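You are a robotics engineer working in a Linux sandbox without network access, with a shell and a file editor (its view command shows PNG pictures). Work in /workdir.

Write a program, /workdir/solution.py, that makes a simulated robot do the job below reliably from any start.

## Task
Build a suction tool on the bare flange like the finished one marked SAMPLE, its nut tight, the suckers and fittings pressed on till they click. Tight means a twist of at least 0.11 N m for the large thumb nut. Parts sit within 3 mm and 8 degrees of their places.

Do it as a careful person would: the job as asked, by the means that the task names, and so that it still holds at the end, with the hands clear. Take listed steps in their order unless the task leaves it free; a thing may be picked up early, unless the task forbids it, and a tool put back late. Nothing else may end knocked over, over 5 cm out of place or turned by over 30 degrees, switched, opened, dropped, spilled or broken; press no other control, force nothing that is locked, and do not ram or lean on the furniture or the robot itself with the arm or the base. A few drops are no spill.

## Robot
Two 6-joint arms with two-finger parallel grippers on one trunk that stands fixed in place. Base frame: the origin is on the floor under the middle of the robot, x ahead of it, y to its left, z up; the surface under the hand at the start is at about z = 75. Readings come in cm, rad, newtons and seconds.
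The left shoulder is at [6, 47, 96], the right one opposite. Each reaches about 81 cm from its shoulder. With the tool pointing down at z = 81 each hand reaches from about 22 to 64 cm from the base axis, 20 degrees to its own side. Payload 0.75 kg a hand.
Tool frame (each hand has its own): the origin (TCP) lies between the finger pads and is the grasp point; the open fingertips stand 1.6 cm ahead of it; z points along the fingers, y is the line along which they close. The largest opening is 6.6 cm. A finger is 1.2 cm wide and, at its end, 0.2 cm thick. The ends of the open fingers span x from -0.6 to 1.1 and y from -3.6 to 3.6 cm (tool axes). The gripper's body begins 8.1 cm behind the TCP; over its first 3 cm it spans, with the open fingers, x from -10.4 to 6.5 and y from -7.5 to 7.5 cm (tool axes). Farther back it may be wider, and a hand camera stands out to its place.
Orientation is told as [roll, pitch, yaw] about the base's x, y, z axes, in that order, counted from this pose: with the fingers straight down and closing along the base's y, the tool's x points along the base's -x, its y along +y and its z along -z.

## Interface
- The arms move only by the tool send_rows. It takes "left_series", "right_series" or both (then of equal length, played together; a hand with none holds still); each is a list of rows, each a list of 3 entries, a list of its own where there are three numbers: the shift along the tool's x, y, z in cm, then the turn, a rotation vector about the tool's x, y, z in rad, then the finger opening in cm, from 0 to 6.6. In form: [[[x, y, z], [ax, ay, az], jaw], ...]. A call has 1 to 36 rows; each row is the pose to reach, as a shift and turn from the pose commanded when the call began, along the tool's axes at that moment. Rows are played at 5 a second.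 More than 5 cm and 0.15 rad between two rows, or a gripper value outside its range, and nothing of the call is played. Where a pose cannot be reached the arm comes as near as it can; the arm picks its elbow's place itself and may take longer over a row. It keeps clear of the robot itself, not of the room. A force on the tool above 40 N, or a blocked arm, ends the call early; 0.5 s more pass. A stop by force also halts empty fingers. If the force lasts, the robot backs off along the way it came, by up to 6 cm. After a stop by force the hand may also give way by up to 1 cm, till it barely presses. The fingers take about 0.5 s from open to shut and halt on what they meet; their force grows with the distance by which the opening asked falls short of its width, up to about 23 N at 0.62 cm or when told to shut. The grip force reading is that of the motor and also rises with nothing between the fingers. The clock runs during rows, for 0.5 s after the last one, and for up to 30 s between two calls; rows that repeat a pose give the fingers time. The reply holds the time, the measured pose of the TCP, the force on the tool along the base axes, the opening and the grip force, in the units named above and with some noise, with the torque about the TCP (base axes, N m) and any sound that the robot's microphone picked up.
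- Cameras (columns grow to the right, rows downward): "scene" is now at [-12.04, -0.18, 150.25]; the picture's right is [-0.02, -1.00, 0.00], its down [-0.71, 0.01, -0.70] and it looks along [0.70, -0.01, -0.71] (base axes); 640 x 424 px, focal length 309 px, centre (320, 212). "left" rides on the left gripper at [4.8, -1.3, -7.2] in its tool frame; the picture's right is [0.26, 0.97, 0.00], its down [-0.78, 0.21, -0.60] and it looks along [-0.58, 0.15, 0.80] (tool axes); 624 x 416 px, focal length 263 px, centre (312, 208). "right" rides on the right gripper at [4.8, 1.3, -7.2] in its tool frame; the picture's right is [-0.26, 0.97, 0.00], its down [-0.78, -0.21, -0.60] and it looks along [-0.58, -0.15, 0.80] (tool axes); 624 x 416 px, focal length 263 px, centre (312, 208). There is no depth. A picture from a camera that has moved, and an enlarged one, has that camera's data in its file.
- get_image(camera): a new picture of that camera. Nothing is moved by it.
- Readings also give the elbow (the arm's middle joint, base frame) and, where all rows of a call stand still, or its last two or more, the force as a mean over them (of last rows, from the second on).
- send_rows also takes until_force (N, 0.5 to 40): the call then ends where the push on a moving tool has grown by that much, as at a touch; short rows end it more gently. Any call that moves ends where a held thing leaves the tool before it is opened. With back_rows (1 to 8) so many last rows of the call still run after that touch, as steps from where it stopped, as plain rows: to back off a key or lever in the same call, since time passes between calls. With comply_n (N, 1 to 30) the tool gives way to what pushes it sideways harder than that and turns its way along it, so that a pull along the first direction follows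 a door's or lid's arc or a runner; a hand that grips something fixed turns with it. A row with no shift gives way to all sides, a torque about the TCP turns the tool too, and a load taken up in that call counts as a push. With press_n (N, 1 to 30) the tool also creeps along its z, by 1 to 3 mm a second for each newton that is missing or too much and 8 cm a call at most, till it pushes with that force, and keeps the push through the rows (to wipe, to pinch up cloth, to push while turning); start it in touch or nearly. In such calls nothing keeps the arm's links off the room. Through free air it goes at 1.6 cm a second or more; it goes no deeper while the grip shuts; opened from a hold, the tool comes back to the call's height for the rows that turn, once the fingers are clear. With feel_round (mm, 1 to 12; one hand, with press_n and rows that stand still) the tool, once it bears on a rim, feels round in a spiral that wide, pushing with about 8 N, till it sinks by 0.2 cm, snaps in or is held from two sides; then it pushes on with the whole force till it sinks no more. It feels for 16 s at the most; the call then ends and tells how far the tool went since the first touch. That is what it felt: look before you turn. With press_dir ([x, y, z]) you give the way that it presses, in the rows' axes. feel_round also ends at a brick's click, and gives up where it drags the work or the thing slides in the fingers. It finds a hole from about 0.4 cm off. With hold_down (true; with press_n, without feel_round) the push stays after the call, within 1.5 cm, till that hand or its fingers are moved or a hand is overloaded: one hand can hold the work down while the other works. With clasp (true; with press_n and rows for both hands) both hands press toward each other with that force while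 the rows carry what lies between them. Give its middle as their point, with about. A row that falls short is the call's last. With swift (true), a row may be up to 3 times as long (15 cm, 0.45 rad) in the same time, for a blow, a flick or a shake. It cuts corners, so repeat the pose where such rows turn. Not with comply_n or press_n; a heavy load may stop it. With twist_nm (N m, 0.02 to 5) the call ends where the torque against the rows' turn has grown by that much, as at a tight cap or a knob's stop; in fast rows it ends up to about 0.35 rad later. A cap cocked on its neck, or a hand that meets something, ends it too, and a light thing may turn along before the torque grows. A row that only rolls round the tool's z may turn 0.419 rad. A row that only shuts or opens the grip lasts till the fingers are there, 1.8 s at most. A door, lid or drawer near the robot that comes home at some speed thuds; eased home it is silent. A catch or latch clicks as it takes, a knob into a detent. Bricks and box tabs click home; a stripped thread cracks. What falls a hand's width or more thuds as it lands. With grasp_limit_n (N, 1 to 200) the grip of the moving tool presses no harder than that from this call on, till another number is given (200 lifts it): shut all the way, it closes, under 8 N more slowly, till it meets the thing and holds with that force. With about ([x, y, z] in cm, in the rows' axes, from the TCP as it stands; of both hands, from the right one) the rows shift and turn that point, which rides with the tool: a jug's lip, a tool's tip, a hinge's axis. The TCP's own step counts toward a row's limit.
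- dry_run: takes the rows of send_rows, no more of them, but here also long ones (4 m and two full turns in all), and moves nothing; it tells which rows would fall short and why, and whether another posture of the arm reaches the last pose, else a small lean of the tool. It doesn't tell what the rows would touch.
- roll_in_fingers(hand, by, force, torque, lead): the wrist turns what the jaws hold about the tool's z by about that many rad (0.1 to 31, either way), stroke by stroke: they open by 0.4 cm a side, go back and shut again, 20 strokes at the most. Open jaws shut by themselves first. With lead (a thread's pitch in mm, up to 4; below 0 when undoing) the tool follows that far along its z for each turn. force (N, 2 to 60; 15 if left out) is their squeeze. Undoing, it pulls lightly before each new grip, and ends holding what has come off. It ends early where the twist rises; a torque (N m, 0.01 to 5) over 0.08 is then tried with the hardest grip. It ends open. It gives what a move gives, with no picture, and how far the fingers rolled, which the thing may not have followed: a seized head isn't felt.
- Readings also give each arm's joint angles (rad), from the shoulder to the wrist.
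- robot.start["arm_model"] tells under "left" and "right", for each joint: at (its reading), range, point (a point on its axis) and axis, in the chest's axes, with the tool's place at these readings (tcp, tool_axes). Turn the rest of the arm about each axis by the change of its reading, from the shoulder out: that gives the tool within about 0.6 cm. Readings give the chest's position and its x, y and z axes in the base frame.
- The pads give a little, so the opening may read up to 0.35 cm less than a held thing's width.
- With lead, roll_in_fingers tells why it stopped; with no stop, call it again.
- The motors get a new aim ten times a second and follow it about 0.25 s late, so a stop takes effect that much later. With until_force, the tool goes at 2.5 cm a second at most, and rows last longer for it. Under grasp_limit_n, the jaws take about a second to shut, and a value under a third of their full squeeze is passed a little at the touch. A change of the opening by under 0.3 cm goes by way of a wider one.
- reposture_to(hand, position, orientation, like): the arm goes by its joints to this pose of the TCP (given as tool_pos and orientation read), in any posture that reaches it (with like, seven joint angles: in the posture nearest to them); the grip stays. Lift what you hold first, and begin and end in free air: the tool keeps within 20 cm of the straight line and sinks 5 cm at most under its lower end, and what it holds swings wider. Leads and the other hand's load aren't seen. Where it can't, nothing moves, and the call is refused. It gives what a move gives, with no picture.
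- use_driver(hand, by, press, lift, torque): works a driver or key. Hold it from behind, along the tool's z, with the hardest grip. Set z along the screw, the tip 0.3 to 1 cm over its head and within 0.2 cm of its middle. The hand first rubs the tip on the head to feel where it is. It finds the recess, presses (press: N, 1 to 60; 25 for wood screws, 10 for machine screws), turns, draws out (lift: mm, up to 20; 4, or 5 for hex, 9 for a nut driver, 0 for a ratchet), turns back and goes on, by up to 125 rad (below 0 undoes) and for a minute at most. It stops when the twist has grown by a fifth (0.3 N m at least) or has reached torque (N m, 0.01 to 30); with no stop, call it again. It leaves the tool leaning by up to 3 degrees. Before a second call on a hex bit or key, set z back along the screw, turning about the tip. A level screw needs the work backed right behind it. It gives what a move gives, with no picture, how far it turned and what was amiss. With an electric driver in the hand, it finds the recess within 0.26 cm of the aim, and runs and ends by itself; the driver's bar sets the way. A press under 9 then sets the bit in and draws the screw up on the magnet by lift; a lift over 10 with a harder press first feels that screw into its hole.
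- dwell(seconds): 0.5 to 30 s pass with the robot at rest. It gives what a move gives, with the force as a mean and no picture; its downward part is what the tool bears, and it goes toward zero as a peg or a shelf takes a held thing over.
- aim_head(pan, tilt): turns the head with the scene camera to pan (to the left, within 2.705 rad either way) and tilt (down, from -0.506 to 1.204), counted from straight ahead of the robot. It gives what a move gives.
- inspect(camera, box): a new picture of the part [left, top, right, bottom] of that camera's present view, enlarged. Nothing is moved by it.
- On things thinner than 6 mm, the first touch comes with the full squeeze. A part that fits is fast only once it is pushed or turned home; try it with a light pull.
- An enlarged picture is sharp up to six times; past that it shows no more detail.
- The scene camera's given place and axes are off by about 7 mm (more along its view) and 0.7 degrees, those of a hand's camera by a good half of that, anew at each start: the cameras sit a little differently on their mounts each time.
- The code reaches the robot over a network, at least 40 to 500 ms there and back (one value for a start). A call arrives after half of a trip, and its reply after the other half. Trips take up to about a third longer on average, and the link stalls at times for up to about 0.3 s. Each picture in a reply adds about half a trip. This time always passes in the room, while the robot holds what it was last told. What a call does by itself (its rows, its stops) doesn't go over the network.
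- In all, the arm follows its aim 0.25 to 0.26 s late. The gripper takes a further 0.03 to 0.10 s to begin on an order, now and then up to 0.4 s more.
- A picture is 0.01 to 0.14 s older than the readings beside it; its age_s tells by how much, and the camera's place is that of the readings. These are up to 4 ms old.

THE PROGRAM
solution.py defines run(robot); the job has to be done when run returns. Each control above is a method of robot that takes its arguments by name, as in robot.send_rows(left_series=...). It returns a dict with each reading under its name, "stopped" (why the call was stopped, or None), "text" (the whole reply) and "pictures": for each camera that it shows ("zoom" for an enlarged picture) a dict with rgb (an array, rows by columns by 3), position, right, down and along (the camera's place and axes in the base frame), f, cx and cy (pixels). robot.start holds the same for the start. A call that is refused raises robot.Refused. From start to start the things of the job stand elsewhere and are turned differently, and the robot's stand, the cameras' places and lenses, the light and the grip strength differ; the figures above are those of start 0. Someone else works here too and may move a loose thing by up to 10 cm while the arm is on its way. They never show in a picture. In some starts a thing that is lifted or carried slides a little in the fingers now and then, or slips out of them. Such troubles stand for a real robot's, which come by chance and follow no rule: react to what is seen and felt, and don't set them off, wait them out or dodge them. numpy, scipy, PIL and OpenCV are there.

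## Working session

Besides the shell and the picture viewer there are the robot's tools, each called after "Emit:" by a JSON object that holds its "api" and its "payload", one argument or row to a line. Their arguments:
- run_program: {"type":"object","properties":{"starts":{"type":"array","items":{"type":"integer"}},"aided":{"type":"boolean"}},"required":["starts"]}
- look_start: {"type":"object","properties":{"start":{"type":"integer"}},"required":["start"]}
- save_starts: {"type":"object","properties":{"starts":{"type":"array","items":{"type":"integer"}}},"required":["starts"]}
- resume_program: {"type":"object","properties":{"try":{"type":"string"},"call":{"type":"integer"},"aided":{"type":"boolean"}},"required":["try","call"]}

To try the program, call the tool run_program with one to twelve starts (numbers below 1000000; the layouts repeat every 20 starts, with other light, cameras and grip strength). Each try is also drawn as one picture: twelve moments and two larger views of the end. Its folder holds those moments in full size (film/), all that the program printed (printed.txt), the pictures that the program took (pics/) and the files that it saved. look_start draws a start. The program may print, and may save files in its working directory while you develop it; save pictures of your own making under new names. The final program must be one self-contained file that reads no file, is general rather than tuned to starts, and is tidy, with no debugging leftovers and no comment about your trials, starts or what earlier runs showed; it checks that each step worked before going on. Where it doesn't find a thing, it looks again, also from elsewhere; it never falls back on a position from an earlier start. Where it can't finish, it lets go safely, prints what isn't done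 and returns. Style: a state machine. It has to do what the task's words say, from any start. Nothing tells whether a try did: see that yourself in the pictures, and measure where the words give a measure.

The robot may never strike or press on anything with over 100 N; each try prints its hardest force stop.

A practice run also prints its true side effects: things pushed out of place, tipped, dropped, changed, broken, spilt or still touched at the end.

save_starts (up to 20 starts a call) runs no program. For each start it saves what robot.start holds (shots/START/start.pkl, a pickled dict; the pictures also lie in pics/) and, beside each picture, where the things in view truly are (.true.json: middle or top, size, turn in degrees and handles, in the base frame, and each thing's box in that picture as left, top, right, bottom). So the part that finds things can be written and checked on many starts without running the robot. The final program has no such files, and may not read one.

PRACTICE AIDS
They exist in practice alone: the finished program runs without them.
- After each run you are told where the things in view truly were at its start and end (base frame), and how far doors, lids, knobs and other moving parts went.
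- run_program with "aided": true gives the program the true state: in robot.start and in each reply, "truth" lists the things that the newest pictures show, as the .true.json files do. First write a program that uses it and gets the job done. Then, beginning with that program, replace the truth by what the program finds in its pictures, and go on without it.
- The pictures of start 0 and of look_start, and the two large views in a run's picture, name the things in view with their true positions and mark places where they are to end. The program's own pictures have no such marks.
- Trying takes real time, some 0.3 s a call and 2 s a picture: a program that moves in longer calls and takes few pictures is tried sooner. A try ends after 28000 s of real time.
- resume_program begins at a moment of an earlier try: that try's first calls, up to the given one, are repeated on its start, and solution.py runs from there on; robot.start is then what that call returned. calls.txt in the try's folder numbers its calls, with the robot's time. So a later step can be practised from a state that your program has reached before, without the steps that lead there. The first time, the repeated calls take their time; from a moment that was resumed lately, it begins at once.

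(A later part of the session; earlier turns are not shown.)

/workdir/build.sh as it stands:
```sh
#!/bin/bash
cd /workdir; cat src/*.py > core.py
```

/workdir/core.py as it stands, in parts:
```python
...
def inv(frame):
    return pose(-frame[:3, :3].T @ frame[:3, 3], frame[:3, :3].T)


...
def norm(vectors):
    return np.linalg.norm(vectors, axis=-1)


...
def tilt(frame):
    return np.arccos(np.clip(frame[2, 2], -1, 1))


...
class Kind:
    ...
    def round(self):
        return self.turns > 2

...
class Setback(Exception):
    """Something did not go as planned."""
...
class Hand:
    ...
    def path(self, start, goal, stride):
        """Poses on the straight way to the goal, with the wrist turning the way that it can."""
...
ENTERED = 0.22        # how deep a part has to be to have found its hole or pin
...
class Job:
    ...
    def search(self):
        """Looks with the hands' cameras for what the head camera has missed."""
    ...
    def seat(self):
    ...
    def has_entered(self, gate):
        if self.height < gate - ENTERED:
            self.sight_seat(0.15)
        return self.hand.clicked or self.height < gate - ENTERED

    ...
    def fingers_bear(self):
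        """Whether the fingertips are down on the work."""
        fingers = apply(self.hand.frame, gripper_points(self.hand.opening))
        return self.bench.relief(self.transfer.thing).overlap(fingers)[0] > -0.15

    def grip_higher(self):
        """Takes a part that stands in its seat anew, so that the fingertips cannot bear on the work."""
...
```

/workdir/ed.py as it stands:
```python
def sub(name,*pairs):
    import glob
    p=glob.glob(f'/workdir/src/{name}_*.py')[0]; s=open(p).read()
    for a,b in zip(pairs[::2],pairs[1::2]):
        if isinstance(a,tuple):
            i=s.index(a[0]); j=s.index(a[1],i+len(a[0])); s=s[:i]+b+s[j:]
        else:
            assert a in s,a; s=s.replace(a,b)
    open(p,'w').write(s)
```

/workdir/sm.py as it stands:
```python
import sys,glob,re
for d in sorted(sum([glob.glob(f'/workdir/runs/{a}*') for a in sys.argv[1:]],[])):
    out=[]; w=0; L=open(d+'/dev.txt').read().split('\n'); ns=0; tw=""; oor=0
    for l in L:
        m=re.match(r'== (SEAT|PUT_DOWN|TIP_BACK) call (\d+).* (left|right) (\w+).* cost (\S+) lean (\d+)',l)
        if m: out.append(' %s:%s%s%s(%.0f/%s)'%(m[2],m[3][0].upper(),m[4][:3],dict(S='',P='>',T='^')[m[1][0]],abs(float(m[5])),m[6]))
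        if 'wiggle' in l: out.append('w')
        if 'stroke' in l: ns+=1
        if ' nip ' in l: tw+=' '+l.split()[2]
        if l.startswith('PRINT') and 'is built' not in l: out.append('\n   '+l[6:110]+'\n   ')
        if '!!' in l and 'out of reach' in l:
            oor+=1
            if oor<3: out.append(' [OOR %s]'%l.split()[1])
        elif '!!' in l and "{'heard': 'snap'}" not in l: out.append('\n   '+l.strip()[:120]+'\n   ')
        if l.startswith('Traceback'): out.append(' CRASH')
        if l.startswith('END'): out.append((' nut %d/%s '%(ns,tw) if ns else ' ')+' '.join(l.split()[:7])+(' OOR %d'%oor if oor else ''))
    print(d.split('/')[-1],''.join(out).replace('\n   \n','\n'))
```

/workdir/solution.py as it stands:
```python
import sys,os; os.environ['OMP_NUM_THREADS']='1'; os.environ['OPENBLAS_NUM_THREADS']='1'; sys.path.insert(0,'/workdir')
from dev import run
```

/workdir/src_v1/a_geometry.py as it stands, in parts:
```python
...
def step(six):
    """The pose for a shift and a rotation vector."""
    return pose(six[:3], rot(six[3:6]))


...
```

```bash
cd /workdir && python3 sm.py 021; cp solution.py stub.py; cp core.py solution.py
```

```text
021_start910000 
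   143 examined PLAN [45.94 -8.92] t0 [0.85 0.36 0.34] TRUE sil [45.0, -9.1] z75.0 tilt0 yaw-160.0
    152:Rsil(0/1)w 181:Rred(1/8) 211:Lbla(1/1) 247:Lwhi(1/0)ww 293:Rthu(0/15) 457:Lsuc(0/2) 482:Rsuc(0/8) 511:Lsuc(0/7) 535:Rsuc(0/1)
```

Emit:
{"api": "run_program", "payload": {
  "starts": [100]
}}

```text
start 100: the program ran to its end; ended at 1655 s after 971 calls; force stops 0; side effects: none; picture: runs/022_start100/film.png
truly, at the start (base frame, cm): bare tool flange middle [45.8, 4.5, 78.9], turned -97.0 degrees; red collar middle [42.7, -5.0, 76.2], turned 96.0 degrees; black cross arm middle [41.2, 20.7, 76.6], turned 124.0 degrees; white cross arm middle [35.3, 2.0, 76.1], turned -82.0 degrees; large thumb nut middle [51.5, -4.6, 75.7], turned -123.0 degrees; black hose fitting middle [44.4, -22.9, 76.2], turned 72.0 degrees; brass silencer middle [45.0, -9.1, 76.3], turned -160.0 degrees; blue sucker middle [28.8, 0.8, 76.1], turned -83.0 degrees; blue sucker middle [51.2, 14.6, 76.1], turned 141.0 degrees; blue sucker middle [31.6, -9.2, 76.1], turned 78.0 degrees; blue sucker middle [30.5, -20.5, 76.1], turned -99.0 degrees; small wooden holder middle [49.5, -17.0, 75.5], turned -90.0 degrees; short test block middle [60.0, -25.0, 78.7], turned -93.0 degrees; middle test block middle [68.0, -23.5, 79.5], turned -88.0 degrees
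truly, at the end (base frame, cm): bare tool flange middle [33.2, 4.6, 78.9], turned -111.0 degrees; red collar middle [33.1, 4.6, 77.8], turned 122.0 degrees; black cross arm middle [33.2, 4.7, 80.6], turned 69.0 degrees; white cross arm middle [33.2, 4.7, 81.1], turned -21.0 degrees; large thumb nut middle [33.2, 4.6, 81.7], turned -138.0 degrees; black hose fitting middle [31.6, 9.1, 77.1], turned -49.0 degrees; brass silencer middle [29.1, 2.3, 77.1], turned 136.0 degrees; blue sucker middle [38.4, 2.7, 82.5], turned 17.0 degrees; blue sucker middle [36.6, 6.1, 77.6], turned -115.0 degrees; blue sucker middle [28.0, 6.7, 82.5], turned 47.0 degrees; blue sucker middle [31.2, -0.5, 82.5], turned -87.0 degrees; usb stick middle [56.4, -56.7, 75.4], turned -20.0 degrees; short test block middle [60.0, -25.0, 78.7], turned -93.0 degrees; small wooden holder middle [49.5, -17.0, 75.5], turned -90.0 degrees; down button middle [68.7, -37.7, 79.8], slid to -0.0 (shut 0.0, open 0.3); speed dial middle [69.2, -45.3, 80.4], turned to 70.0 degrees (shut 0.0, open 70.0)
truly, parts that move: parts scale tare button slides from 0 (shut) to 2 (open) mm: -0 at the start, -0 to -0 on the way, -0 at the end; down button slides from 0 (shut) to 3 (open) mm: -0 at the start, -0 to -0 on the way, -0 at the end; speed dial turns from 0 (shut) to 70 (open) degrees: 70 at the start, 70 to 70 on the way, 70 at the end; probe button slides from 0 (shut) to 3 (open) mm: -0 at the start, -0 to -0 on the way, -0 at the end; power switch turns from 0 (shut) to 20 (open) degrees: 20 at the start, 20 to 20 on the way, 20 at the end
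PRESS: the fingers have missed the sucker
SEARCH: the sucker is nowhere to be seen
SEARCH: the sucker is nowhere to be seen
SEARCH: the sucker is nowhere to be seen
SEARCH: the sucker is nowhere to be seen
SEARCH: the sucker is nowhere to be seen
SEARCH: the sucker is nowhere to be seen
SEARCH: the sucker is nowhere to be seen
SEARCH: the sucker is nowhere to be seen
SEARCH: the sucker is nowhere to be seen
SEARCH: the sucker is nowhere to be seen
SEARCH: the sucker is nowhere to be seen
SEARCH: the sucker is nowhere to be seen
SEARCH: the sucker is nowhere to be seen
SEARCH: the sucker is nowhere to be seen
Not done: second sucker on the black arm
```

```bash
cd /workdir && cp stub.py solution.py; ls runs/022_start100 runs/022_start100/film; ls runs/022_start100/pics/*.png | wc -l; grep -n aim_head runs/022_start100/calls.txt | head -4; awk '{print $4}' runs/022_start100/calls.txt | head -560 | grep -c "inspect\|get_image"; cat pic.py
```

```text
runs/022_start100:
calls.txt
film
film.png
pics
printed.txt
solution.py

runs/022_start100/film:
00_0s.png
01_58s.png
02_124s.png
03_198s.png
04_315s.png
05_485s.png
06_746s.png
07_869s.png
08_1000s.png
09_1164s.png
10_1436s.png
11_1655s.png
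408
3:3 8.7 s aim_head
539:539 803.2 s aim_head
552:552 824.9 s aim_head
622:622 944.8 s aim_head
187
"""pic.py run call call ... [run call ...] -> v/a.png"""
import rec,sys,cv2,numpy as np
ims=[]; W=int(__import__('os').environ.get('W',468)); C=int(__import__('os').environ.get('C',3))
for a in sys.argv[1:]:
    if not a.isdigit(): L=rec.load('runs/'+a); continue
    for c,p in L[int(a)][2]['pictures'].items():
        im=cv2.resize(cv2.imread(p['file']),(W,W*2//3),interpolation=cv2.INTER_AREA); cv2.putText(im,a,(5,20),0,.6,(0,0,255),2); ims.append(im)
while len(ims)%C: ims.append(0*ims[0])
cv2.imwrite('v/a.png',np.vstack([np.hstack(ims[i:i+C]) for i in range(0,len(ims),C)]))
```

```bash
cd /workdir && sed -n 480,540p runs/022_start100/calls.txt | awk '{printf "%s:%s ", $1, substr($4,1,4)}'; ls runs/022_start100/pics/*.png | sed -n '1,8p;150,175p' | xargs -n1 basename | tr '\n' ' '; cat > pic2.py <<'E'
"""pic2.py run from to : pictures of a plain run by call number"""
import sys,cv2,glob,os,numpy as np
d='runs/'+sys.argv[1]; W=int(os.environ.get('W',390)); C=int(os.environ.get('C',4))
calls=[l.split() for l in open(d+'/calls.txt')]
z=[int(c[0]) for c in calls if c[3]=='inspect']; fs=sorted(glob.glob(d+'/pics/*zoom*.png'),key=lambda x:int(os.path.basename(x).split('_')[0]))
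print(len(z),len(fs)); ims=[]
a=list(map(int,sys.argv[2:]))
for c,f in zip(z,fs):
    if (a[0]<=c<=a[1]) if len(a)==2 else c in a:
        im=cv2.resize(cv2.imread(f),(W,W*2//3),interpolation=cv2.INTER_AREA); cv2.putText(im,str(c),(5,20),0,.6,(0,0,255),2); ims.append(im)
while len(ims)%C: ims.append(0*ims[0])
cv2.imwrite('v/a.png',np.vstack([np.hstack(ims[i:i+C]) for i in range(0,len(ims),C)]))
E
python3 pic2.py 022_start100 505 538
```

```text
480:insp 481:send 482:insp 483:send 484:send 485:send 486:send 487:insp 488:send 489:insp 490:insp 491:send 492:insp 493:insp 494:send 495:send 496:send 497:send 498:insp 499:insp 500:send 501:send 502:send 503:send 504:insp 505:insp 506:send 507:send 508:insp 509:insp 510:send 511:send 512:send 513:send 514:insp 515:insp 516:send 517:send 518:send 519:send 520:send 521:insp 522:insp 523:send 524:send 525:send 526:send 527:send 528:insp 529:insp 530:send 531:send 532:send 533:send 534:send 535:send 536:send 537:send 538:send 539:aim_ 540:get_ 000_left.png 000_right.png 000_scene.png 005_scene.png 006_zoom.png 007_zoom.png 008_zoom.png 009_zoom.png 469_zoom.png 474_zoom.png 476_zoom.png 477_zoom.png 479_zoom.png 480_zoom.png 483_zoom.png 484_zoom.png 487_zoom.png 488_zoom.png 498_zoom.png 500_zoom.png 505_zoom.png 507_zoom.png 508_zoom.png 510_zoom.png 511_zoom.png 515_zoom.png 516_zoom.png 519_zoom.png 520_zoom.png 528_zoom.png 530_zoom.png 535_zoom.png 537_zoom.png 538_zoom.png 273 273
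```

View /workdir/v/a.png

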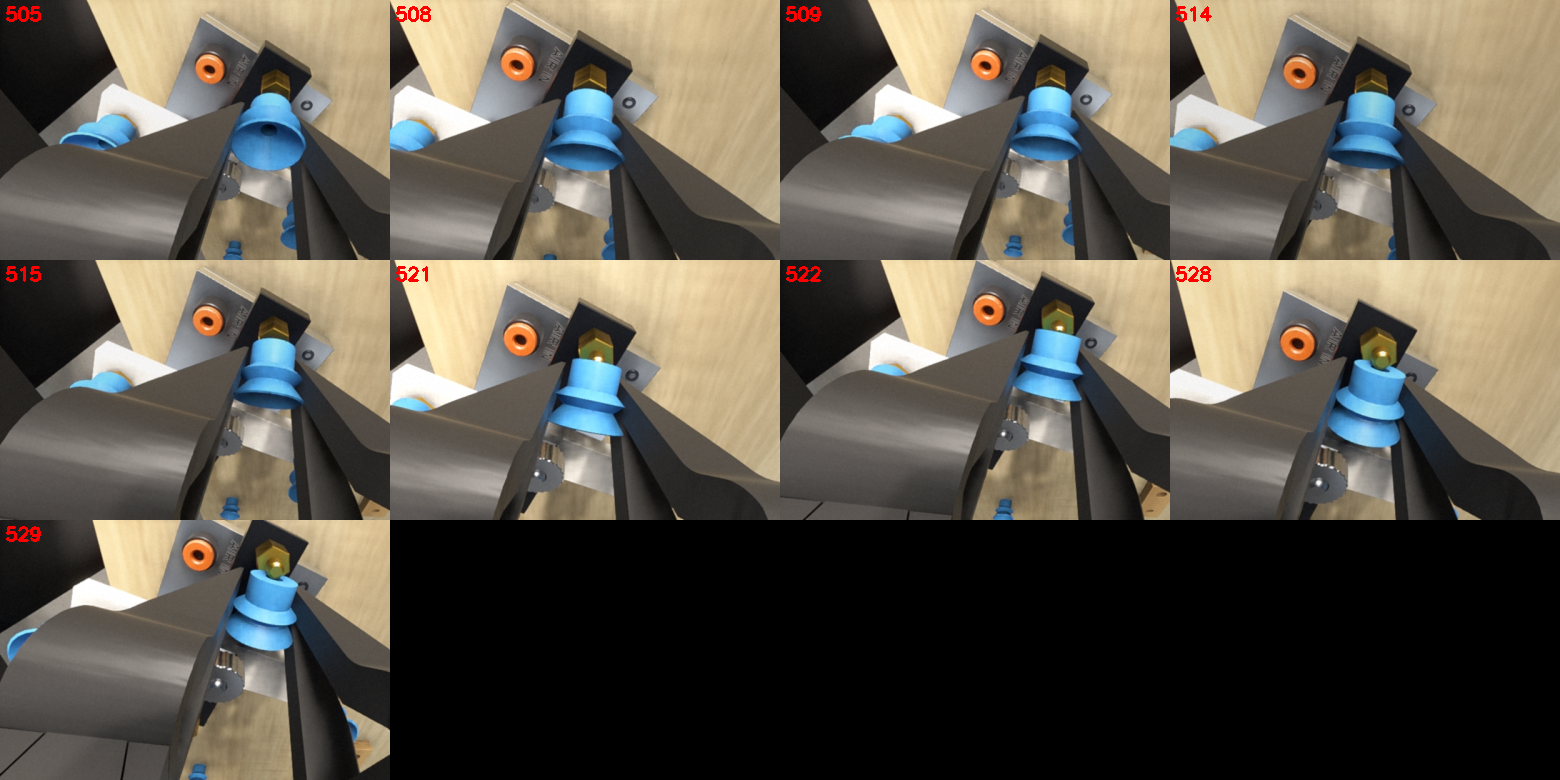

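```bash
cd /workdir && W=520 C=3 python3 pic2.py 022_start100 487 492 498 504 508 514
```

```text
273 273
```

View /workdir/v/a.png

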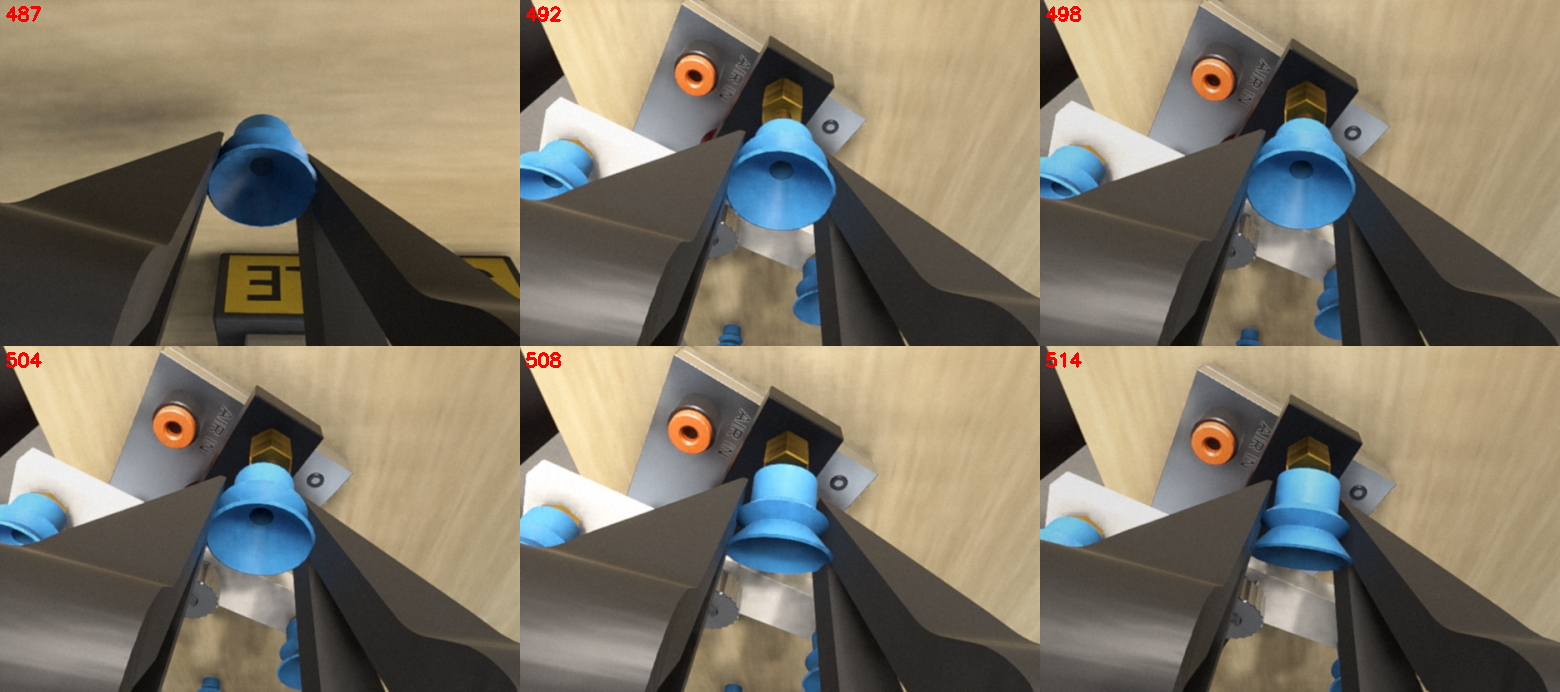

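```bash
cd /workdir && cat > t25.py <<'E'
"""sucker seatings: tilt and height history"""
import re,glob,sys
for d in sorted(sum([glob.glob(f'/workdir/runs/{a}*') for a in sys.argv[2:]],[])):
    on=False; out=[]
    for l in open(d+'/dev.txt'):
        if l.startswith('== SEAT'):
            on=sys.argv[1] in l.split('cost')[0]; cur=[l.split()[3]]; big=0
        if not on: continue
        m=re.search(r'(seat|release) \d+ .*?(?:err )?\[([^\]]*)\] \[([^\]]*)\] Fz (\S+)',l)
        if m:
            e=list(map(float,m[2].split())); a=list(map(float,m[3].split())); t=(a[0]**2+a[1]**2)**.5; big=max(big,t if e[2]<1 else 0)
            if e[2]<2: cur.append('%s%.2f/%.0f°/%s'%('R' if m[1][0]=='r' else '',e[2],t,m[4]))
        if 'wiggle' in l: cur.append('w')
        if 'snap' in l: cur.append('S')
        if 'PRINT' in l: cur.append(l.split(None,2)[2][:12].strip())
        if 'release' in l or 'RECOVER' in l:
            on=False; out.append((big,cur))
    print(d.split('/')[-1],[round(b) for b,c in out])
    for b,c in out:
        if b>6: print('    ',*c)
E
python3 t25.py sucker 018 019 020
```

```text
018_start1 []
018_start2 [3, 7, 8, 6]
     412 1.27/0°/1.5 w 0.45/4°/2.2 0.24/7°/8.9 w S R-0.30/7°/11.3
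     443 1.18/1°/1.3 w 0.66/8°/4.3 1.50/1°/-1.3 0.54/4°/3.9 S R0.03/4°/6.8
018_start3 [2, 4, 3, 5]
018_start4 [3, 1, 2, 14]
     432 1.37/1°/0.9 0.55/1°/6.7 0.31/14°/8.5 w -0.01/11°/10.8 S R-0.37/12°/12.4
018_start5 [3, 3, 4, 1]
018_start8 [2, 1, 1, 2]
019_start10 []
019_start11 [4, 4, 3, 1]
019_start12 [2, 4, 1, 2]
019_start13 [2, 3, 8, 3, 4, 4, 6, 9]
     504 1.54/2°/1.4 0.34/8°/3.6 SEAT: the su
     704 1.10/1°/2.6 0.46/2°/4.1 0.21/4°/7.6 w -0.06/8°/7.6 -0.14/9°/11.2 S R-0.45/8°/10.9
019_start14 [2, 1, 3, 1, 2]
019_start15 [51, 8, 3, 1]
     404 1.16/0°/1.9 0.63/4°/6.2 1.39/3°/-2.9 0.58/9°/4.7 0.27/14°/9.0 w 0.25/20°/12.8 w 0.22/25°/16.2 w 0.23/31°/18.7 w 0.60/51°/7.9 w SEAT: the su
     507 1.13/3°/2.4 0.46/7°/2.2 0.10/8°/6.6 S R-0.30/8°/9.4
019_start9 [2, 3, 4, 2]
019_start900000 []
019_start900002 []
019_start900007 []
020_start1 [2, 5, 2, 4]
020_start10 [2, 2, 7, 3]
     437 1.42/0°/2.4 0.55/5°/4.0 0.09/7°/6.7 S R-0.03/7°/4.9
020_start16 [1, 4, 7, 5]
     522 1.29/0°/1.0 w 0.56/6°/1.2 0.24/7°/7.8 w S R-0.17/7°/12.9
020_start17 [5, 1, 3, 0]
020_start7 [2, 4, 2, 3]
020_start910000 []
020_start910003 [4, 8, 1]
     548 1.32/0°/2.9 0.63/2°/5.9 0.38/6°/4.6 0.10/8°/7.5 S R-0.10/8°/11.9
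020_start910005 [1, 6, 7, 42]
     535 1.34/1°/-0.2 0.49/2°/3.4 0.08/2°/7.0 MUTED -0.30/3°/10.7 -0.37/4°/7.9 -0.39/4°/7.5 -0.04/6°/-7.1 -0.28/5°/1.9 pull test Tr R-0.28/5°/1.9
     634 1.26/0°/2.3 0.60/4°/4.9 0.43/5°/6.1 S R0.03/7°/7.2
     700 0.22/29°/1.9 -0.96/32°/2.3 -1.94/35°/2.2 -2.31/38°/3.5 -2.22/41°/2.0 -1.40/42°/-5.1 -2.88/41°/2.2 pull test Tr R-2.88/41°/2.2
020_start910018 [1, 1, 2, 1]
020_start910019 [1, 4, 2, 3]
```

```bash
cd /workdir && python3 - <<'E'
from ed import sub
sub('g','''        for push in (3, 7, 9, 12, 15) if step.clicks else (0, 2, 4, 7):''','''        for push in (0, 3, 7, 9, 12, 15) if step.clicks else (0, 2, 4, 7):''',
'''            if step.clicks and self.fingers_bear():
                self.grip_higher()''','''            if step.clicks and self.askew(0.2):
                self.pending = None
                raise Setback(f"the {step.kind.name} goes on askew")
            if step.clicks and self.height < 0.35 and self.fingers_bear():
                self.grip_higher()''',
'''        return self.hand.clicked or self.height < gate - ENTERED
''','''        return self.hand.clicked or self.height < gate - ENTERED and not self.askew(0.13)
''',
'''            if self.has_entered(gate):
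                return True
''','''            if self.has_entered(gate):
                return True
            if self.askew(0.13):
                return False
''',
'''    def goal(self, height):''','''    def askew(self, lean):
        """Whether the held part leans by more than this, or has gone down beside its seat."""
        miss = inv(self.transfer.end) @ self.held_frame
        return tilt(miss) > lean or norm(miss[:2, 3]) > 0.6 or miss[2, 3] < -0.7

    def goal(self, height):''')
E
./build.sh; for k in hose silencer collar black white thumb; do echo $k; python3 t25.py $k 018 019 020 | grep -v "^0" | cut -c1-150; done; grep -h " seat " runs/019*/dev.txt runs/020_start?/dev.txt runs/020_start1?/dev.txt | python3 -c "
import sys,re,collections,numpy as np
D=collections.defaultdict(list)
for l in sys.stdin:
    m=re.search(r'err \[([^\]]*)\] \[([^\]]*)\] Fz (\S+) TRUE (\w+)',l)
    if m:
        e=np.array(m[1].split(),float);a=np.array(m[2].split(),float)
        if e[2]<dict(red=4.15,bla=3.55,whi=2.55).get(m[4],.6): D[m[4]].append((np.hypot(*e[:2]),np.hypot(*a[:2])))
for k,v in D.items(): print(k,len(v),np.percentile(v,[50,90,97,100],axis=0).T.round(2).tolist())"
```

```text
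hose
silencer
collar
     255 0.64/28°/15.2 w 0.56/25°/16.5 w 0.34/17°/14.6 w 0.35/17°/21.6 w R0.34/17°/21.8
     171 -0.21/9°/3.5 R-0.21/9°/3.5
     269 w -0.20/8°/3.8 R-0.20/8°/3.8
black
white
thumb
     243 1.40/5°/1.3 0.99/4°/5.3 1.09/2°/-2.3 0.09/7°/3.3 -0.11/8°/2.2 R-0.11/8°/2.2
hos 13 [[0.05, 0.08, 0.08, 0.09], [0.5, 0.86, 1.32, 1.58]]
sil 12 [[0.07, 0.11, 0.13, 0.14], [0.65, 1.14, 1.86, 2.2]]
red 29 [[0.06, 0.12, 0.17, 0.18], [0.81, 2.38, 4.52, 4.77]]
bla 101 [[0.13, 0.39, 0.44, 0.96], [1.08, 2.66, 2.86, 4.43]]
whi 48 [[0.06, 0.16, 0.25, 0.26], [0.5, 0.93, 1.4, 1.51]]
thu 25 [[0.06, 0.2, 0.32, 0.34], [1.3, 4.78, 7.03, 7.56]]
suc 103 [[0.06, 0.16, 0.23, 0.88], [2.14, 6.61, 13.24, 31.44]]
```

Emit:
{"api": "run_program", "payload": {
  "starts": [30,31,32,33,34,35,36,37,38,39],
  "aided": true
}}

```text
start 30: the program ran to its end; ended at 957 s after 611 calls; force stops 0; side effects: none; picture: runs/023_start30/film.png
truly, at the start (base frame, cm): bare tool flange middle [46.1, 6.5, 78.9], turned -101.0 degrees; red collar middle [50.8, 17.3, 76.2], turned 151.0 degrees; black cross arm middle [37.1, 21.7, 76.6], turned -98.0 degrees; white cross arm middle [35.4, -10.3, 76.1], turned -105.0 degrees; large thumb nut middle [28.7, 7.7, 75.7], turned -17.0 degrees; black hose fitting middle [49.5, -2.8, 76.2], turned -44.0 degrees; brass silencer middle [44.9, -2.5, 76.3], turned 89.0 degrees; blue sucker middle [32.5, 33.7, 76.1], turned -163.0 degrees; blue sucker middle [36.9, 5.9, 76.1], turned -34.0 degrees; blue sucker middle [29.0, -13.8, 76.1], turned -171.0 degrees; blue sucker middle [38.6, -24.6, 76.1], turned -145.0 degrees; small wooden holder middle [49.5, -12.0, 75.5], turned -90.0 degrees; short test block middle [60.0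, -20.0, 78.7], turned -93.0 degrees; middle test block middle [68.0, -18.5, 79.5], turned -88.0 degrees
truly, at the end (base frame, cm): bare tool flange middle [30.7, -5.3, 78.9], turned -109.0 degrees; red collar middle [30.7, -5.3, 77.8], turned 97.0 degrees; black cross arm middle [30.7, -5.3, 80.6], turned -109.0 degrees; white cross arm middle [30.7, -5.3, 81.1], turned 161.0 degrees; large thumb nut middle [30.7, -5.3, 81.7], turned -67.0 degrees; black hose fitting middle [29.0, -0.9, 77.1], turned -108.0 degrees; brass silencer middle [26.7, -7.7, 77.1], turned 86.0 degrees; blue sucker middle [32.5, 0.0, 82.6], turned 120.0 degrees; blue sucker middle [25.4, -3.5, 82.5], turned 32.0 degrees; blue sucker middle [28.9, -10.5, 82.6], turned -178.0 degrees; blue sucker middle [36.0, -7.1, 82.5], turned -58.0 degrees; usb stick middle [56.4, -51.7, 75.4], turned -20.0 degrees
truly, parts that move: parts scale tare button slides from 0 (shut) to 2 (open) mm: -0 at the start, -0 to -0 on the way, -0 at the end

start 31: the program ran to its end; ended at 767 s after 550 calls; force stops 0; side effects: none; picture: runs/023_start31/film.png
truly, at the start (base frame, cm): bare tool flange middle [28.9, 4.8, 78.9], turned -173.0 degrees; red collar middle [27.0, -4.7, 76.2], turned -75.0 degrees; black cross arm middle [39.3, 20.1, 76.6], turned -136.0 degrees; white cross arm middle [24.7, -26.6, 76.1], turned -73.0 degrees; large thumb nut middle [32.3, -3.7, 75.7], turned 127.0 degrees; black hose fitting middle [32.9, -16.2, 76.2], turned -133.0 degrees; brass silencer middle [41.9, -31.1, 76.3], turned -115.0 degrees; blue sucker middle [23.2, 20.1, 76.1], turned -127.0 degrees; blue sucker middle [28.2, 14.1, 76.1], turned 122.0 degrees; blue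 sucker middle [41.4, -5.0, 76.1], turned 65.0 degrees; blue sucker middle [22.4, -10.7, 76.1], turned -167.0 degrees; small wooden holder middle [39.5, -17.0, 75.5], turned -90.0 degrees; short test block middle [50.0, -25.0, 78.7], turned -93.0 degrees; middle test block middle [58.0, -23.5, 79.5], turned -88.0 degrees
truly, at the end (base frame, cm): bare tool flange middle [28.1, 5.7, 78.9], turned 164.0 degrees; red collar middle [28.1, 5.7, 77.8], turned -152.0 degrees; black cross arm middle [28.1, 5.7, 80.6], turned -16.0 degrees; white cross arm middle [28.1, 5.7, 81.1], turned -105.0 degrees; large thumb nut middle [28.1, 5.7, 81.7], turned 35.0 degrees; black hose fitting middle [32.4, 7.6, 77.1], turned -146.0 degrees; brass silencer middle [25.5, 9.6, 77.1], turned 20.0 degrees; blue sucker middle [29.6, 11.1, 82.6], turned -28.0 degrees; blue sucker middle [22.8, 7.2, 82.5], turned -177.0 degrees; blue sucker middle [26.7, 0.3, 82.5], turned 97.0 degrees; blue sucker middle [33.5, 4.2, 82.5], turned 115.0 degrees; usb stick middle [46.4, -56.7, 75.4], turned -20.0 degrees; short test block middle [50.0, -25.0, 78.7], turned -93.0 degrees; speed dial middle [59.2, -45.3, 80.4], turned to 70.0 degrees (shut 0.0, open 70.0); probe button middle [59.1, -41.0, 79.8], slid to -0.0 (shut 0.0, open 0.3); down button middle [58.8, -37.7, 79.8], slid to -0.0 (shut 0.0, open 0.3)
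truly, parts that move: speed dial turns from 0 (shut) to 70 (open) degrees: 70 at the start, 70 to 70 on the way, 70 at the end; down button slides from 0 (shut) to 3 (open) mm: -0 at the start, -0 to -0 on the way, -0 at the end; probe button slides from 0 (shut) to 3 (open) mm: -0 at the start, -0 to -0 on the way, -0 at the end; parts scale tare button slides from 0 (shut) to 2 (open) mm: -0 at the start, -0 to -0 on the way, -0 at the end; power switch turns from 0 (shut) to 20 (open) degrees: 20 at the start, 20 to 20 on the way, 20 at the end

start 32: the program ran to its end; ended at 992 s after 551 calls; force stops 0; side effects: none; picture: runs/023_start32/film.png
truly, at the start (base frame, cm): bare tool flange middle [44.2, 2.7, 78.9], turned -8.0 degrees; red collar middle [27.1, 11.2, 76.2], turned 173.0 degrees; black cross arm middle [48.6, 19.3, 76.6], turned 85.0 degrees; white cross arm middle [32.3, -26.1, 76.1], turned 98.0 degrees; large thumb nut middle [27.9, -1.8, 75.7], turned -49.0 degrees; black hose fitting middle [34.0, -4.7, 76.2], turned -118.0 degrees; brass silencer middle [38.6, -11.0, 76.3], turned 174.0 degrees; blue sucker middle [36.4, 20.7, 76.1], turned 28.0 degrees; blue sucker middle [26.7, 6.1, 76.1], turned -99.0 degrees; blue sucker middle [37.4, -16.0, 76.1], turned -85.0 degrees; blue sucker middle [30.5, -14.6, 76.1], turned 14.0 degrees; small wooden holder middle [44.5, -17.0, 75.5], turned -90.0 degrees; short test block middle [55.0, -25.0, 78.7], turned -93.0 degrees
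truly, at the end (base frame, cm): bare tool flange middle [36.0, 3.2, 78.9], turned -30.0 degrees; red collar middle [36.1, 3.2, 77.8], turned -146.0 degrees; black cross arm middle [36.1, 3.2, 80.6], turned 151.0 degrees; white cross arm middle [36.1, 3.2, 81.1], turned -119.0 degrees; large thumb nut middle [36.0, 3.2, 81.7], turned -49.0 degrees; black hose fitting middle [31.4, 2.4, 77.1], turned -163.0 degrees; brass silencer middle [37.7, -1.2, 77.1], turned -158.0 degrees; blue sucker middle [38.8, 8.1, 82.5], turned -48.0 degrees; blue sucker middle [31.1, 5.9, 82.5], turned -139.0 degrees; blue sucker middle [41.0, 0.6, 82.5], turned -38.0 degrees; blue sucker middle [33.4, -1.7, 82.5], turned 15.0 degrees; usb stick middle [51.4, -56.7, 75.4], turned -20.0 degrees; short test block middle [55.0, -25.0, 78.7], turned -93.0 degrees; small wooden holder middle [44.5, -17.0, 75.5], turned -90.0 degrees; down button middle [63.7, -37.7, 79.8], slid to -0.0 (shut 0.0, open 0.3); speed dial middle [64.2, -45.3, 80.4], turned to 70.0 degrees (shut 0.0, open 70.0)
truly, parts that move: down button slides from 0 (shut) to 3 (open) mm: -0 at the start, -0 to -0 on the way, -0 at the end; speed dial turns from 0 (shut) to 70 (open) degrees: 70 at the start, 70 to 70 on the way, 70 at the end; parts scale tare button slides from 0 (shut) to 2 (open) mm: -0 at the start, -0 to -0 on the way, -0 at the end; power switch turns from 0 (shut) to 20 (open) degrees: 20 at the start, 20 to 20 on the way, 20 at the end

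start 33: the program ran to its end; ended at 821 s after 568 calls; force stops 0; side effects: none; picture: runs/023_start33/film.png
truly, at the start (base frame, cm): bare tool flange middle [48.7, -8.2, 78.9], turned -119.0 degrees; red collar middle [37.1, -2.4, 76.2], turned 107.0 degrees; black cross arm middle [46.5, 16.8, 76.6], turned 53.0 degrees; white cross arm middle [32.1, -22.9, 76.1], turned -103.0 degrees; large thumb nut middle [41.8, 5.8, 75.7], turned 29.0 degrees; black hose fitting middle [29.9, -6.6, 76.2], turned -154.0 degrees; brass silencer middle [46.8, -39.9, 76.3], turned 108.0 degrees; blue sucker middle [28.7, 3.8, 76.1], turned -151.0 degrees; blue sucker middle [30.7, -1.4, 76.1], turned -92.0 degrees; blue sucker middle [38.6, -8.0, 76.1], turned 165.0 degrees; blue sucker middle [42.5, -31.7, 76.1], turned 124.0 degrees; small wooden holder middle [49.5, -27.0, 75.5], turned -90.0 degrees; short test block middle [60.0, -35.0, 78.7], turned -93.0 degrees; middle test block middle [68.0, -33.5, 79.5], turned -88.0 degrees; power switch middle [69.2, -43.2, 79.8], turned to 20.0 degrees (shut 0.0, open 20.0); down button middle [68.8, -47.7, 79.8], slid to -0.0 (shut 0.0, open 0.3)
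truly, at the end (base frame, cm): bare tool flange middle [32.5, 13.7, 78.9], turned -129.0 degrees; red collar middle [32.5, 13.8, 77.8], turned 99.0 degrees; black cross arm middle [32.5, 13.7, 80.6], turned 51.0 degrees; white cross arm middle [32.5, 13.7, 81.1], turned 141.0 degrees; large thumb nut middle [32.5, 13.7, 81.7], turned -10.0 degrees; black hose fitting middle [32.4, 18.4, 77.1], turned -162.0 degrees; brass silencer middle [27.9, 12.8, 77.1], turned 116.0 degrees; blue sucker middle [36.1, 18.1, 82.5], turned -178.0 degrees; blue sucker middle [28.2, 17.2, 82.5], turned -62.0 degrees; blue sucker middle [36.9, 10.2, 82.5], turned 37.0 degrees; blue sucker middle [29.0, 9.4, 82.5], turned 163.0 degrees; small wooden holder middle [49.5, -27.0, 75.5], turned -90.0 degrees; short test block middle [60.0, -35.0, 78.7], turned -93.0 degrees
truly, parts that move: power switch turns from 0 (shut) to 20 (open) degrees: 20 at the start, 20 to 20 on the way, 20 at the end; down button slides from 0 (shut) to 3 (open) mm: -0 at the start, -0 to -0 on the way, -0 at the end; parts scale tare button slides from 0 (shut) to 2 (open) mm: -0 at the start, -0 to -0 on the way, -0 at the end; probe button slides from 0 (shut) to 3 (open) mm: -0 at the start, -0 to -0 on the way, -0 at the end

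start 34: the program ran to its end; ended at 757 s after 560 calls; force stops 0; side effects: none; picture: runs/023_start34/film.png
truly, at the start (base frame, cm): bare tool flange middle [34.8, 15.4, 78.9], turned -102.0 degrees; red collar middle [51.3, 22.7, 76.2], turned 164.0 degrees; black cross arm middle [33.7, 33.6, 76.6], turned -102.0 degrees; white cross arm middle [48.9, 2.6, 76.1], turned -172.0 degrees; large thumb nut middle [33.4, -8.1, 75.7], turned -82.0 degrees; black hose fitting middle [43.8, -4.8, 76.2], turned -15.0 degrees; brass silencer middle [45.5, -16.0, 76.3], turned 124.0 degrees; blue sucker middle [50.9, 31.5, 76.1], turned -9.0 degrees; blue sucker middle [45.8, 14.2, 76.1], turned -74.0 degrees; blue sucker middle [44.2, 8.5, 76.1], turned -155.0 degrees; blue sucker middle [35.1, 4.9, 76.1], turned -157.0 degrees; small wooden holder middle [49.5, -7.0, 75.5], turned -90.0 degrees; short test block middle [60.0, -15.0, 78.7], turned -93.0 degrees; middle test block middle [68.0, -13.5, 79.5], turned -88.0 degrees; power switch middle [69.2, -23.2, 79.8], turned to 20.0 degrees (shut 0.0, open 20.0)
truly, at the end (base frame, cm): bare tool flange middle [33.0, 3.2, 78.9], turned -124.0 degrees; red collar middle [33.0, 3.2, 77.8], turned 101.0 degrees; black cross arm middle [33.0, 3.2, 80.6], turned 56.0 degrees; white cross arm middle [33.0, 3.2, 81.1], turned 146.0 degrees; large thumb nut middle [33.0, 3.2, 81.7], turned 152.0 degrees; black hose fitting middle [32.5, 7.8, 77.1], turned 100.0 degrees; brass silencer middle [28.5, 1.9, 77.1], turned 104.0 degrees; blue sucker middle [28.4, 6.3, 82.5], turned -17.0 degrees; blue sucker middle [37.6, 0.1, 82.5], turned 155.0 degrees; blue sucker middle [36.1, 7.8, 82.5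], turned 94.0 degrees; blue sucker middle [30.0, -1.4, 82.6], turned -148.0 degrees; usb stick middle [56.4, -46.7, 75.4], turned -20.0 degrees
truly, parts that move: power switch turns from 0 (shut) to 20 (open) degrees: 20 at the start, 20 to 20 on the way, 20 at the end; parts scale tare button slides from 0 (shut) to 2 (open) mm: -0 at the start, -0 to -0 on the way, -0 at the end; speed dial turns from 0 (shut) to 70 (open) degrees: 70 at the start, 70 to 70 on the way, 70 at the end

start 35: the program ran to its end; ended at 987 s after 563 calls; force stops 0; side effects: none; picture: runs/023_start35/film.png
truly, at the start (base frame, cm): bare tool flange middle [56.5, 3.2, 78.9], turned 159.0 degrees; red collar middle [39.9, 8.7, 76.2], turned -118.0 degrees; black cross arm middle [47.2, 20.5, 76.6], turned -49.0 degrees; white cross arm middle [42.2, -16.7, 76.1], turned 131.0 degrees; large thumb nut middle [49.9, -7.1, 75.7], turned 106.0 degrees; black hose fitting middle [34.1, 1.6, 76.2], turned -69.0 degrees; brass silencer middle [44.9, 0.4, 76.3], turned -32.0 degrees; blue sucker middle [52.9, 34.7, 76.1], turned -171.0 degrees; blue sucker middle [40.5, 1.8, 76.1], turned -150.0 degrees; blue sucker middle [42.8, -5.6, 76.1], turned 131.0 degrees; blue sucker middle [54.9, -23.1, 76.1], turned 173.0 degrees; small wooden holder middle [54.5, -12.0, 75.5], turned -90.0 degrees; short test block middle [65.0, -20.0, 78.7], turned -93.0 degrees
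truly, at the end (base frame, cm): bare tool flange middle [35.3, -3.2, 78.9], turned 152.0 degrees; red collar middle [35.3, -3.2, 77.8], turned -163.0 degrees; black cross arm middle [35.3, -3.2, 80.6], turned 153.0 degrees; white cross arm middle [35.3, -3.2, 81.1], turned 63.0 degrees; large thumb nut middle [35.3, -3.2, 81.7], turned 141.0 degrees; black hose fitting middle [39.9, -2.3, 77.1], turned -128.0 degrees; brass silencer middle [33.5, 1.1, 77.1], turned -74.0 degrees; blue sucker middle [37.8, 1.8, 82.5], turned 131.0 degrees; blue sucker middle [30.3, -0.7, 82.6], turned -137.0 degrees; blue sucker middle [40.3, -5.7, 82.5], turned -141.0 degrees; blue sucker middle [32.7, -8.3, 82.6], turned -137.0 degrees; usb stick middle [61.4, -51.7, 75.4], turned -20.0 degrees
truly, parts that move: parts scale tare button slides from 0 (shut) to 2 (open) mm: -0 at the start, -0 to -0 on the way, -0 at the end; power switch turns from 0 (shut) to 20 (open) degrees: 20 at the start, 20 to 20 on the way, 20 at the end; down button slides from 0 (shut) to 3 (open) mm: -0 at the start, -0 to -0 on the way, -0 at the end

start 36: the program ran to its end; ended at 973 s after 595 calls; force stops 0; side effects: none; picture: runs/023_start36/film.png
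truly, at the start (base frame, cm): bare tool flange middle [50.8, 0.7, 78.9], turned 177.0 degrees; red collar middle [46.2, 8.9, 76.2], turned 5.0 degrees; black cross arm middle [37.6, 11.8, 76.6], turned 117.0 degrees; white cross arm middle [39.0, -14.0, 76.1], turned -90.0 degrees; large thumb nut middle [34.2, -8.3, 75.7], turned 47.0 degrees; black hose fitting middle [50.8, -8.9, 76.2], turned 2.0 degrees; brass silencer middle [43.0, -7.7, 76.3], turned 157.0 degrees; blue sucker middle [62.4, -3.0, 76.1], turned 59.0 degrees; blue sucker middle [52.9, 12.4, 76.1], turned 138.0 degrees; blue sucker middle [37.6, -0.5, 76.1], turned -70.0 degrees; blue sucker middle [48.1, -13.9, 76.1], turned -103.0 degrees; small wooden holder middle [54.5, -17.0, 75.5], turned -90.0 degrees; short test block middle [65.0, -25.0, 78.7], turned -93.0 degrees
truly, at the end (base frame, cm): bare tool flange middle [37.3, 4.1, 78.9], turned 162.0 degrees; red collar middle [37.3, 4.1, 77.8], turned -73.0 degrees; black cross arm middle [37.4, 4.1, 80.6], turned 162.0 degrees; white cross arm middle [37.4, 4.1, 81.1], turned 72.0 degrees; large thumb nut middle [37.3, 4.1, 81.7], turned 45.0 degrees; black hose fitting middle [41.7, 5.8, 77.1], turned -59.0 degrees; brass silencer middle [34.9, 8.1, 77.1], turned 110.0 degrees; blue sucker middle [42.7, 2.4, 82.5], turned 41.0 degrees; blue sucker middle [32.1, 5.9, 82.5], turned 124.0 degrees; blue sucker middle [39.1, 9.5, 82.6], turned -113.0 degrees; blue sucker middle [35.6, -1.2, 82.5], turned -87.0 degrees
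truly, parts that move: parts scale tare button slides from 0 (shut) to 2 (open) mm: -0 at the start, -0 to -0 on the way, -0 at the end; down button slides from 0 (shut) to 3 (open) mm: -0 at the start, -0 to -0 on the way, -0 at the end

start 37: the program ran to its end; ended at 746 s after 527 calls; force stops 0; side effects: none; picture: runs/023_start37/film.png
truly, at the start (base frame, cm): bare tool flange middle [41.7, 0.3, 78.9], turned 27.0 degrees; red collar middle [46.2, 11.0, 76.2], turned 74.0 degrees; black cross arm middle [36.4, 24.1, 76.6], turned 62.0 degrees; white cross arm middle [34.0, -10.2, 76.1], turned -11.0 degrees; large thumb nut middle [27.4, 6.3, 75.7], turned 41.0 degrees; black hose fitting middle [24.5, -4.1, 76.2], turned 25.0 degrees; brass silencer middle [29.4, -28.1, 76.3], turned -50.0 degrees; blue sucker middle [47.4, 19.7, 76.1], turned 158.0 degrees; blue sucker middle [38.7, 14.3, 76.1], turned -1.0 degrees; blue sucker middle [24.4, -17.3, 76.1], turned -10.0 degrees; blue sucker middle [36.4, -20.4, 76.1], turned 179.0 degrees; small wooden holder middle [44.5, -17.0, 75.5], turned -90.0 degrees; short test block middle [55.0, -25.0, 78.7], turned -93.0 degrees; middle test block middle [63.0, -23.5, 79.5], turned -88.0 degrees
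truly, at the end (base frame, cm): bare tool flange middle [33.2, 1.6, 78.9], turned 10.0 degrees; red collar middle [33.2, 1.6, 77.8], turned 39.0 degrees; black cross arm middle [33.2, 1.5, 80.6], turned -171.0 degrees; white cross arm middle [33.2, 1.5, 81.1], turned 100.0 degrees; large thumb nut middle [33.2, 1.6, 81.7], turned -5.0 degrees; black hose fitting middle [30.2, -2.0, 77.1], turned -85.0 degrees; brass silencer middle [37.3, -0.8, 77.1], turned 57.0 degrees; blue sucker middle [32.2, 7.0, 82.5], turned 92.0 degrees; blue sucker middle [38.7, 2.4, 82.5], turned -112.0 degrees; blue sucker middle [34.1, -4.0, 82.5], turned 78.0 degrees; blue sucker middle [27.7, 0.7, 82.5], turned 156.0 degrees; usb stick middle [51.4, -56.7, 75.4], turned -20.0 degrees; short test block middle [55.0, -25.0, 78.7], turned -93.0 degrees; small wooden holder middle [44.5, -17.0, 75.5], turned -90.0 degrees; down button middle [63.7, -37.7, 79.8], slid to -0.0 (shut 0.0, open 0.3); speed dial middle [64.2, -45.3, 80.4], turned to 70.0 degrees (shut 0.0, open 70.0)
truly, parts that move: down button slides from 0 (shut) to 3 (open) mm: -0 at the start, -0 to -0 on the way, -0 at the end; speed dial turns from 0 (shut) to 70 (open) degrees: 70 at the start, 70 to 70 on the way, 70 at the end; parts scale tare button slides from 0 (shut) to 2 (open) mm: -0 at the start, -0 to -0 on the way, -0 at the end; power switch turns from 0 (shut) to 20 (open) degrees: 20 at the start, 20 to 20 on the way, 20 at the end

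start 38: the program ran to its end; ended at 1023 s after 623 calls; force stops 0; side effects: none; picture: runs/023_start38/film.png
truly, at the start (base frame, cm): bare tool flange middle [45.9, -4.6, 78.9], turned 165.0 degrees; red collar middle [30.5, -2.2, 76.2], turned 147.0 degrees; black cross arm middle [33.8, 7.5, 76.6], turned 10.0 degrees; white cross arm middle [33.6, -32.9, 76.1], turned 163.0 degrees; large thumb nut middle [45.9, -13.9, 75.7], turned -160.0 degrees; black hose fitting middle [24.0, -14.4, 76.2], turned 34.0 degrees; brass silencer middle [30.6, -9.3, 76.3], turned -123.0 degrees; blue sucker middle [47.8, 11.9, 76.1], turned -71.0 degrees; blue sucker middle [44.6, 5.3, 76.1], turned 5.0 degrees; blue sucker middle [25.1, -8.9, 76.1], turned -134.0 degrees; blue sucker middle [33.8, -14.8, 76.1], turned -167.0 degrees; small wooden holder middle [44.5, -27.0, 75.5], turned -90.0 degrees
truly, at the end (base frame, cm): bare tool flange middle [32.6, -5.3, 78.9], turned 152.0 degrees; red collar middle [32.5, -5.2, 77.8], turned 121.0 degrees; black cross arm middle [32.6, -5.2, 80.6], turned 151.0 degrees; white cross arm middle [32.6, -5.2, 81.1], turned -119.0 degrees; large thumb nut middle [32.6, -5.3, 81.7], turned -152.0 degrees; black hose fitting middle [37.2, -4.3, 77.1], turned 22.0 degrees; brass silencer middle [30.8, -0.9, 77.1], turned 104.0 degrees; blue sucker middle [35.2, -0.3, 82.5], turned -138.0 degrees; blue sucker middle [27.7, -2.5, 82.5], turned 21.0 degrees; blue sucker middle [37.5, -8.0, 82.5], turned 3.0 degrees; blue sucker middle [29.9, -10.1, 82.5], turned 84.0 degrees; small wooden holder middle [44.5, -27.0, 75.5], turned -90.0 degrees; short test block middle [55.0, -35.0, 78.7], turned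 -93.0 degrees; middle test block middle [63.0, -33.5, 79.5], turned -88.0 degrees; power switch middle [64.2, -43.2, 79.8], turned to 20.0 degrees (shut 0.0, open 20.0); down button middle [63.7, -47.7, 79.8], slid to -0.0 (shut 0.0, open 0.3)
truly, parts that move: power switch turns from 0 (shut) to 20 (open) degrees: 20 at the start, 20 to 20 on the way, 20 at the end; probe button slides from 0 (shut) to 3 (open) mm: -0 at the start, -0 to -0 on the way, -0 at the end; down button slides from 0 (shut) to 3 (open) mm: -0 at the start, -0 to -0 on the way, -0 at the end; parts scale tare button slides from 0 (shut) to 2 (open) mm: -0 at the start, -0 to -0 on the way, -0 at the end

start 39: the program ran to its end; ended at 801 s after 554 calls; force stops 0; side effects: none; picture: runs/023_start39/film.png
truly, at the start (base frame, cm): bare tool flange middle [42.4, 9.9, 78.9], turned -92.0 degrees; red collar middle [33.2, 18.3, 76.2], turned -165.0 degrees; black cross arm middle [30.0, 34.2, 76.6], turned 83.0 degrees; white cross arm middle [25.7, -12.0, 76.1], turned -75.0 degrees; large thumb nut middle [38.3, -12.3, 75.7], turned 74.0 degrees; black hose fitting middle [32.7, -7.0, 76.2], turned -3.0 degrees; blue sucker middle [45.9, 22.7, 76.1], turned 27.0 degrees; blue sucker middle [26.5, 10.5, 76.1], turned 102.0 degrees; blue sucker middle [31.1, 1.6, 76.1], turned 38.0 degrees; blue sucker middle [32.6, 23.1, 76.1], turned -94.0 degrees; small wooden holder middle [44.5, -7.0, 75.5], turned -90.0 degrees; short test block middle [55.0, -15.0, 78.7], turned -93.0 degrees; middle test block middle [63.0, -13.5, 79.5], turned -88.0 degrees; power switch middle [64.2, -23.2, 79.8], turned to 20.0 degrees (shut 0.0, open 20.0); lid middle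 [83.0, 37.0, 96.0], turned -90.0 degrees; tall test block middle [71.0, -15.0, 80.5], turned -82.0 degrees
truly, at the end (base frame, cm): bare tool flange middle [32.4, 2.1, 78.9], turned -117.0 degrees; red collar middle [32.4, 2.1, 77.8], turned 168.0 degrees; black cross arm middle [32.5, 2.1, 80.6], turned 64.0 degrees; white cross arm middle [32.5, 2.1, 81.1], turned 154.0 degrees; large thumb nut middle [32.4, 2.1, 81.7], turned 0.0 degrees; black hose fitting middle [31.4, 6.7, 77.1], turned 179.0 degrees; brass silencer middle [28.1, 0.2, 77.1], turned 53.0 degrees; blue sucker middle [34.9, 7.1, 82.5], turned -60.0 degrees; blue sucker middle [27.4, 4.6, 82.6], turned 117.0 degrees; blue sucker middle [30.0, -2.9, 82.6], turned -49.0 degrees; blue sucker middle [37.5, -0.4, 82.5], turned 118.0 degrees; usb stick middle [51.4, -46.7, 75.4], turned -20.0 degrees
truly, parts that move: power switch turns from 0 (shut) to 20 (open) degrees: 20 at the start, 20 to 20 on the way, 20 at the end; parts scale tare button slides from 0 (shut) to 2 (open) mm: -0 at the start, -0 to -0 on the way, -0 at the end; speed dial turns from 0 (shut) to 70 (open) degrees: 70 at the start, 70 to 70 on the way, 70 at the end; probe button slides from 0 (shut) to 3 (open) mm: -0 at the start, -0 to -0 on the way, -0 at the end; down button slides from 0 (shut) to 3 (open) mm: -0 at the start, -0 to -0 on the way, -0 at the end; emergency stop slides from 0 (shut) to 7 (open) mm: 0 at the start, 0 to 0 on the way, 0 at the end; up button slides from 0 (shut) to 3 (open) mm: -0 at the start, -0 to -0 on the way, -0 at the end
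```

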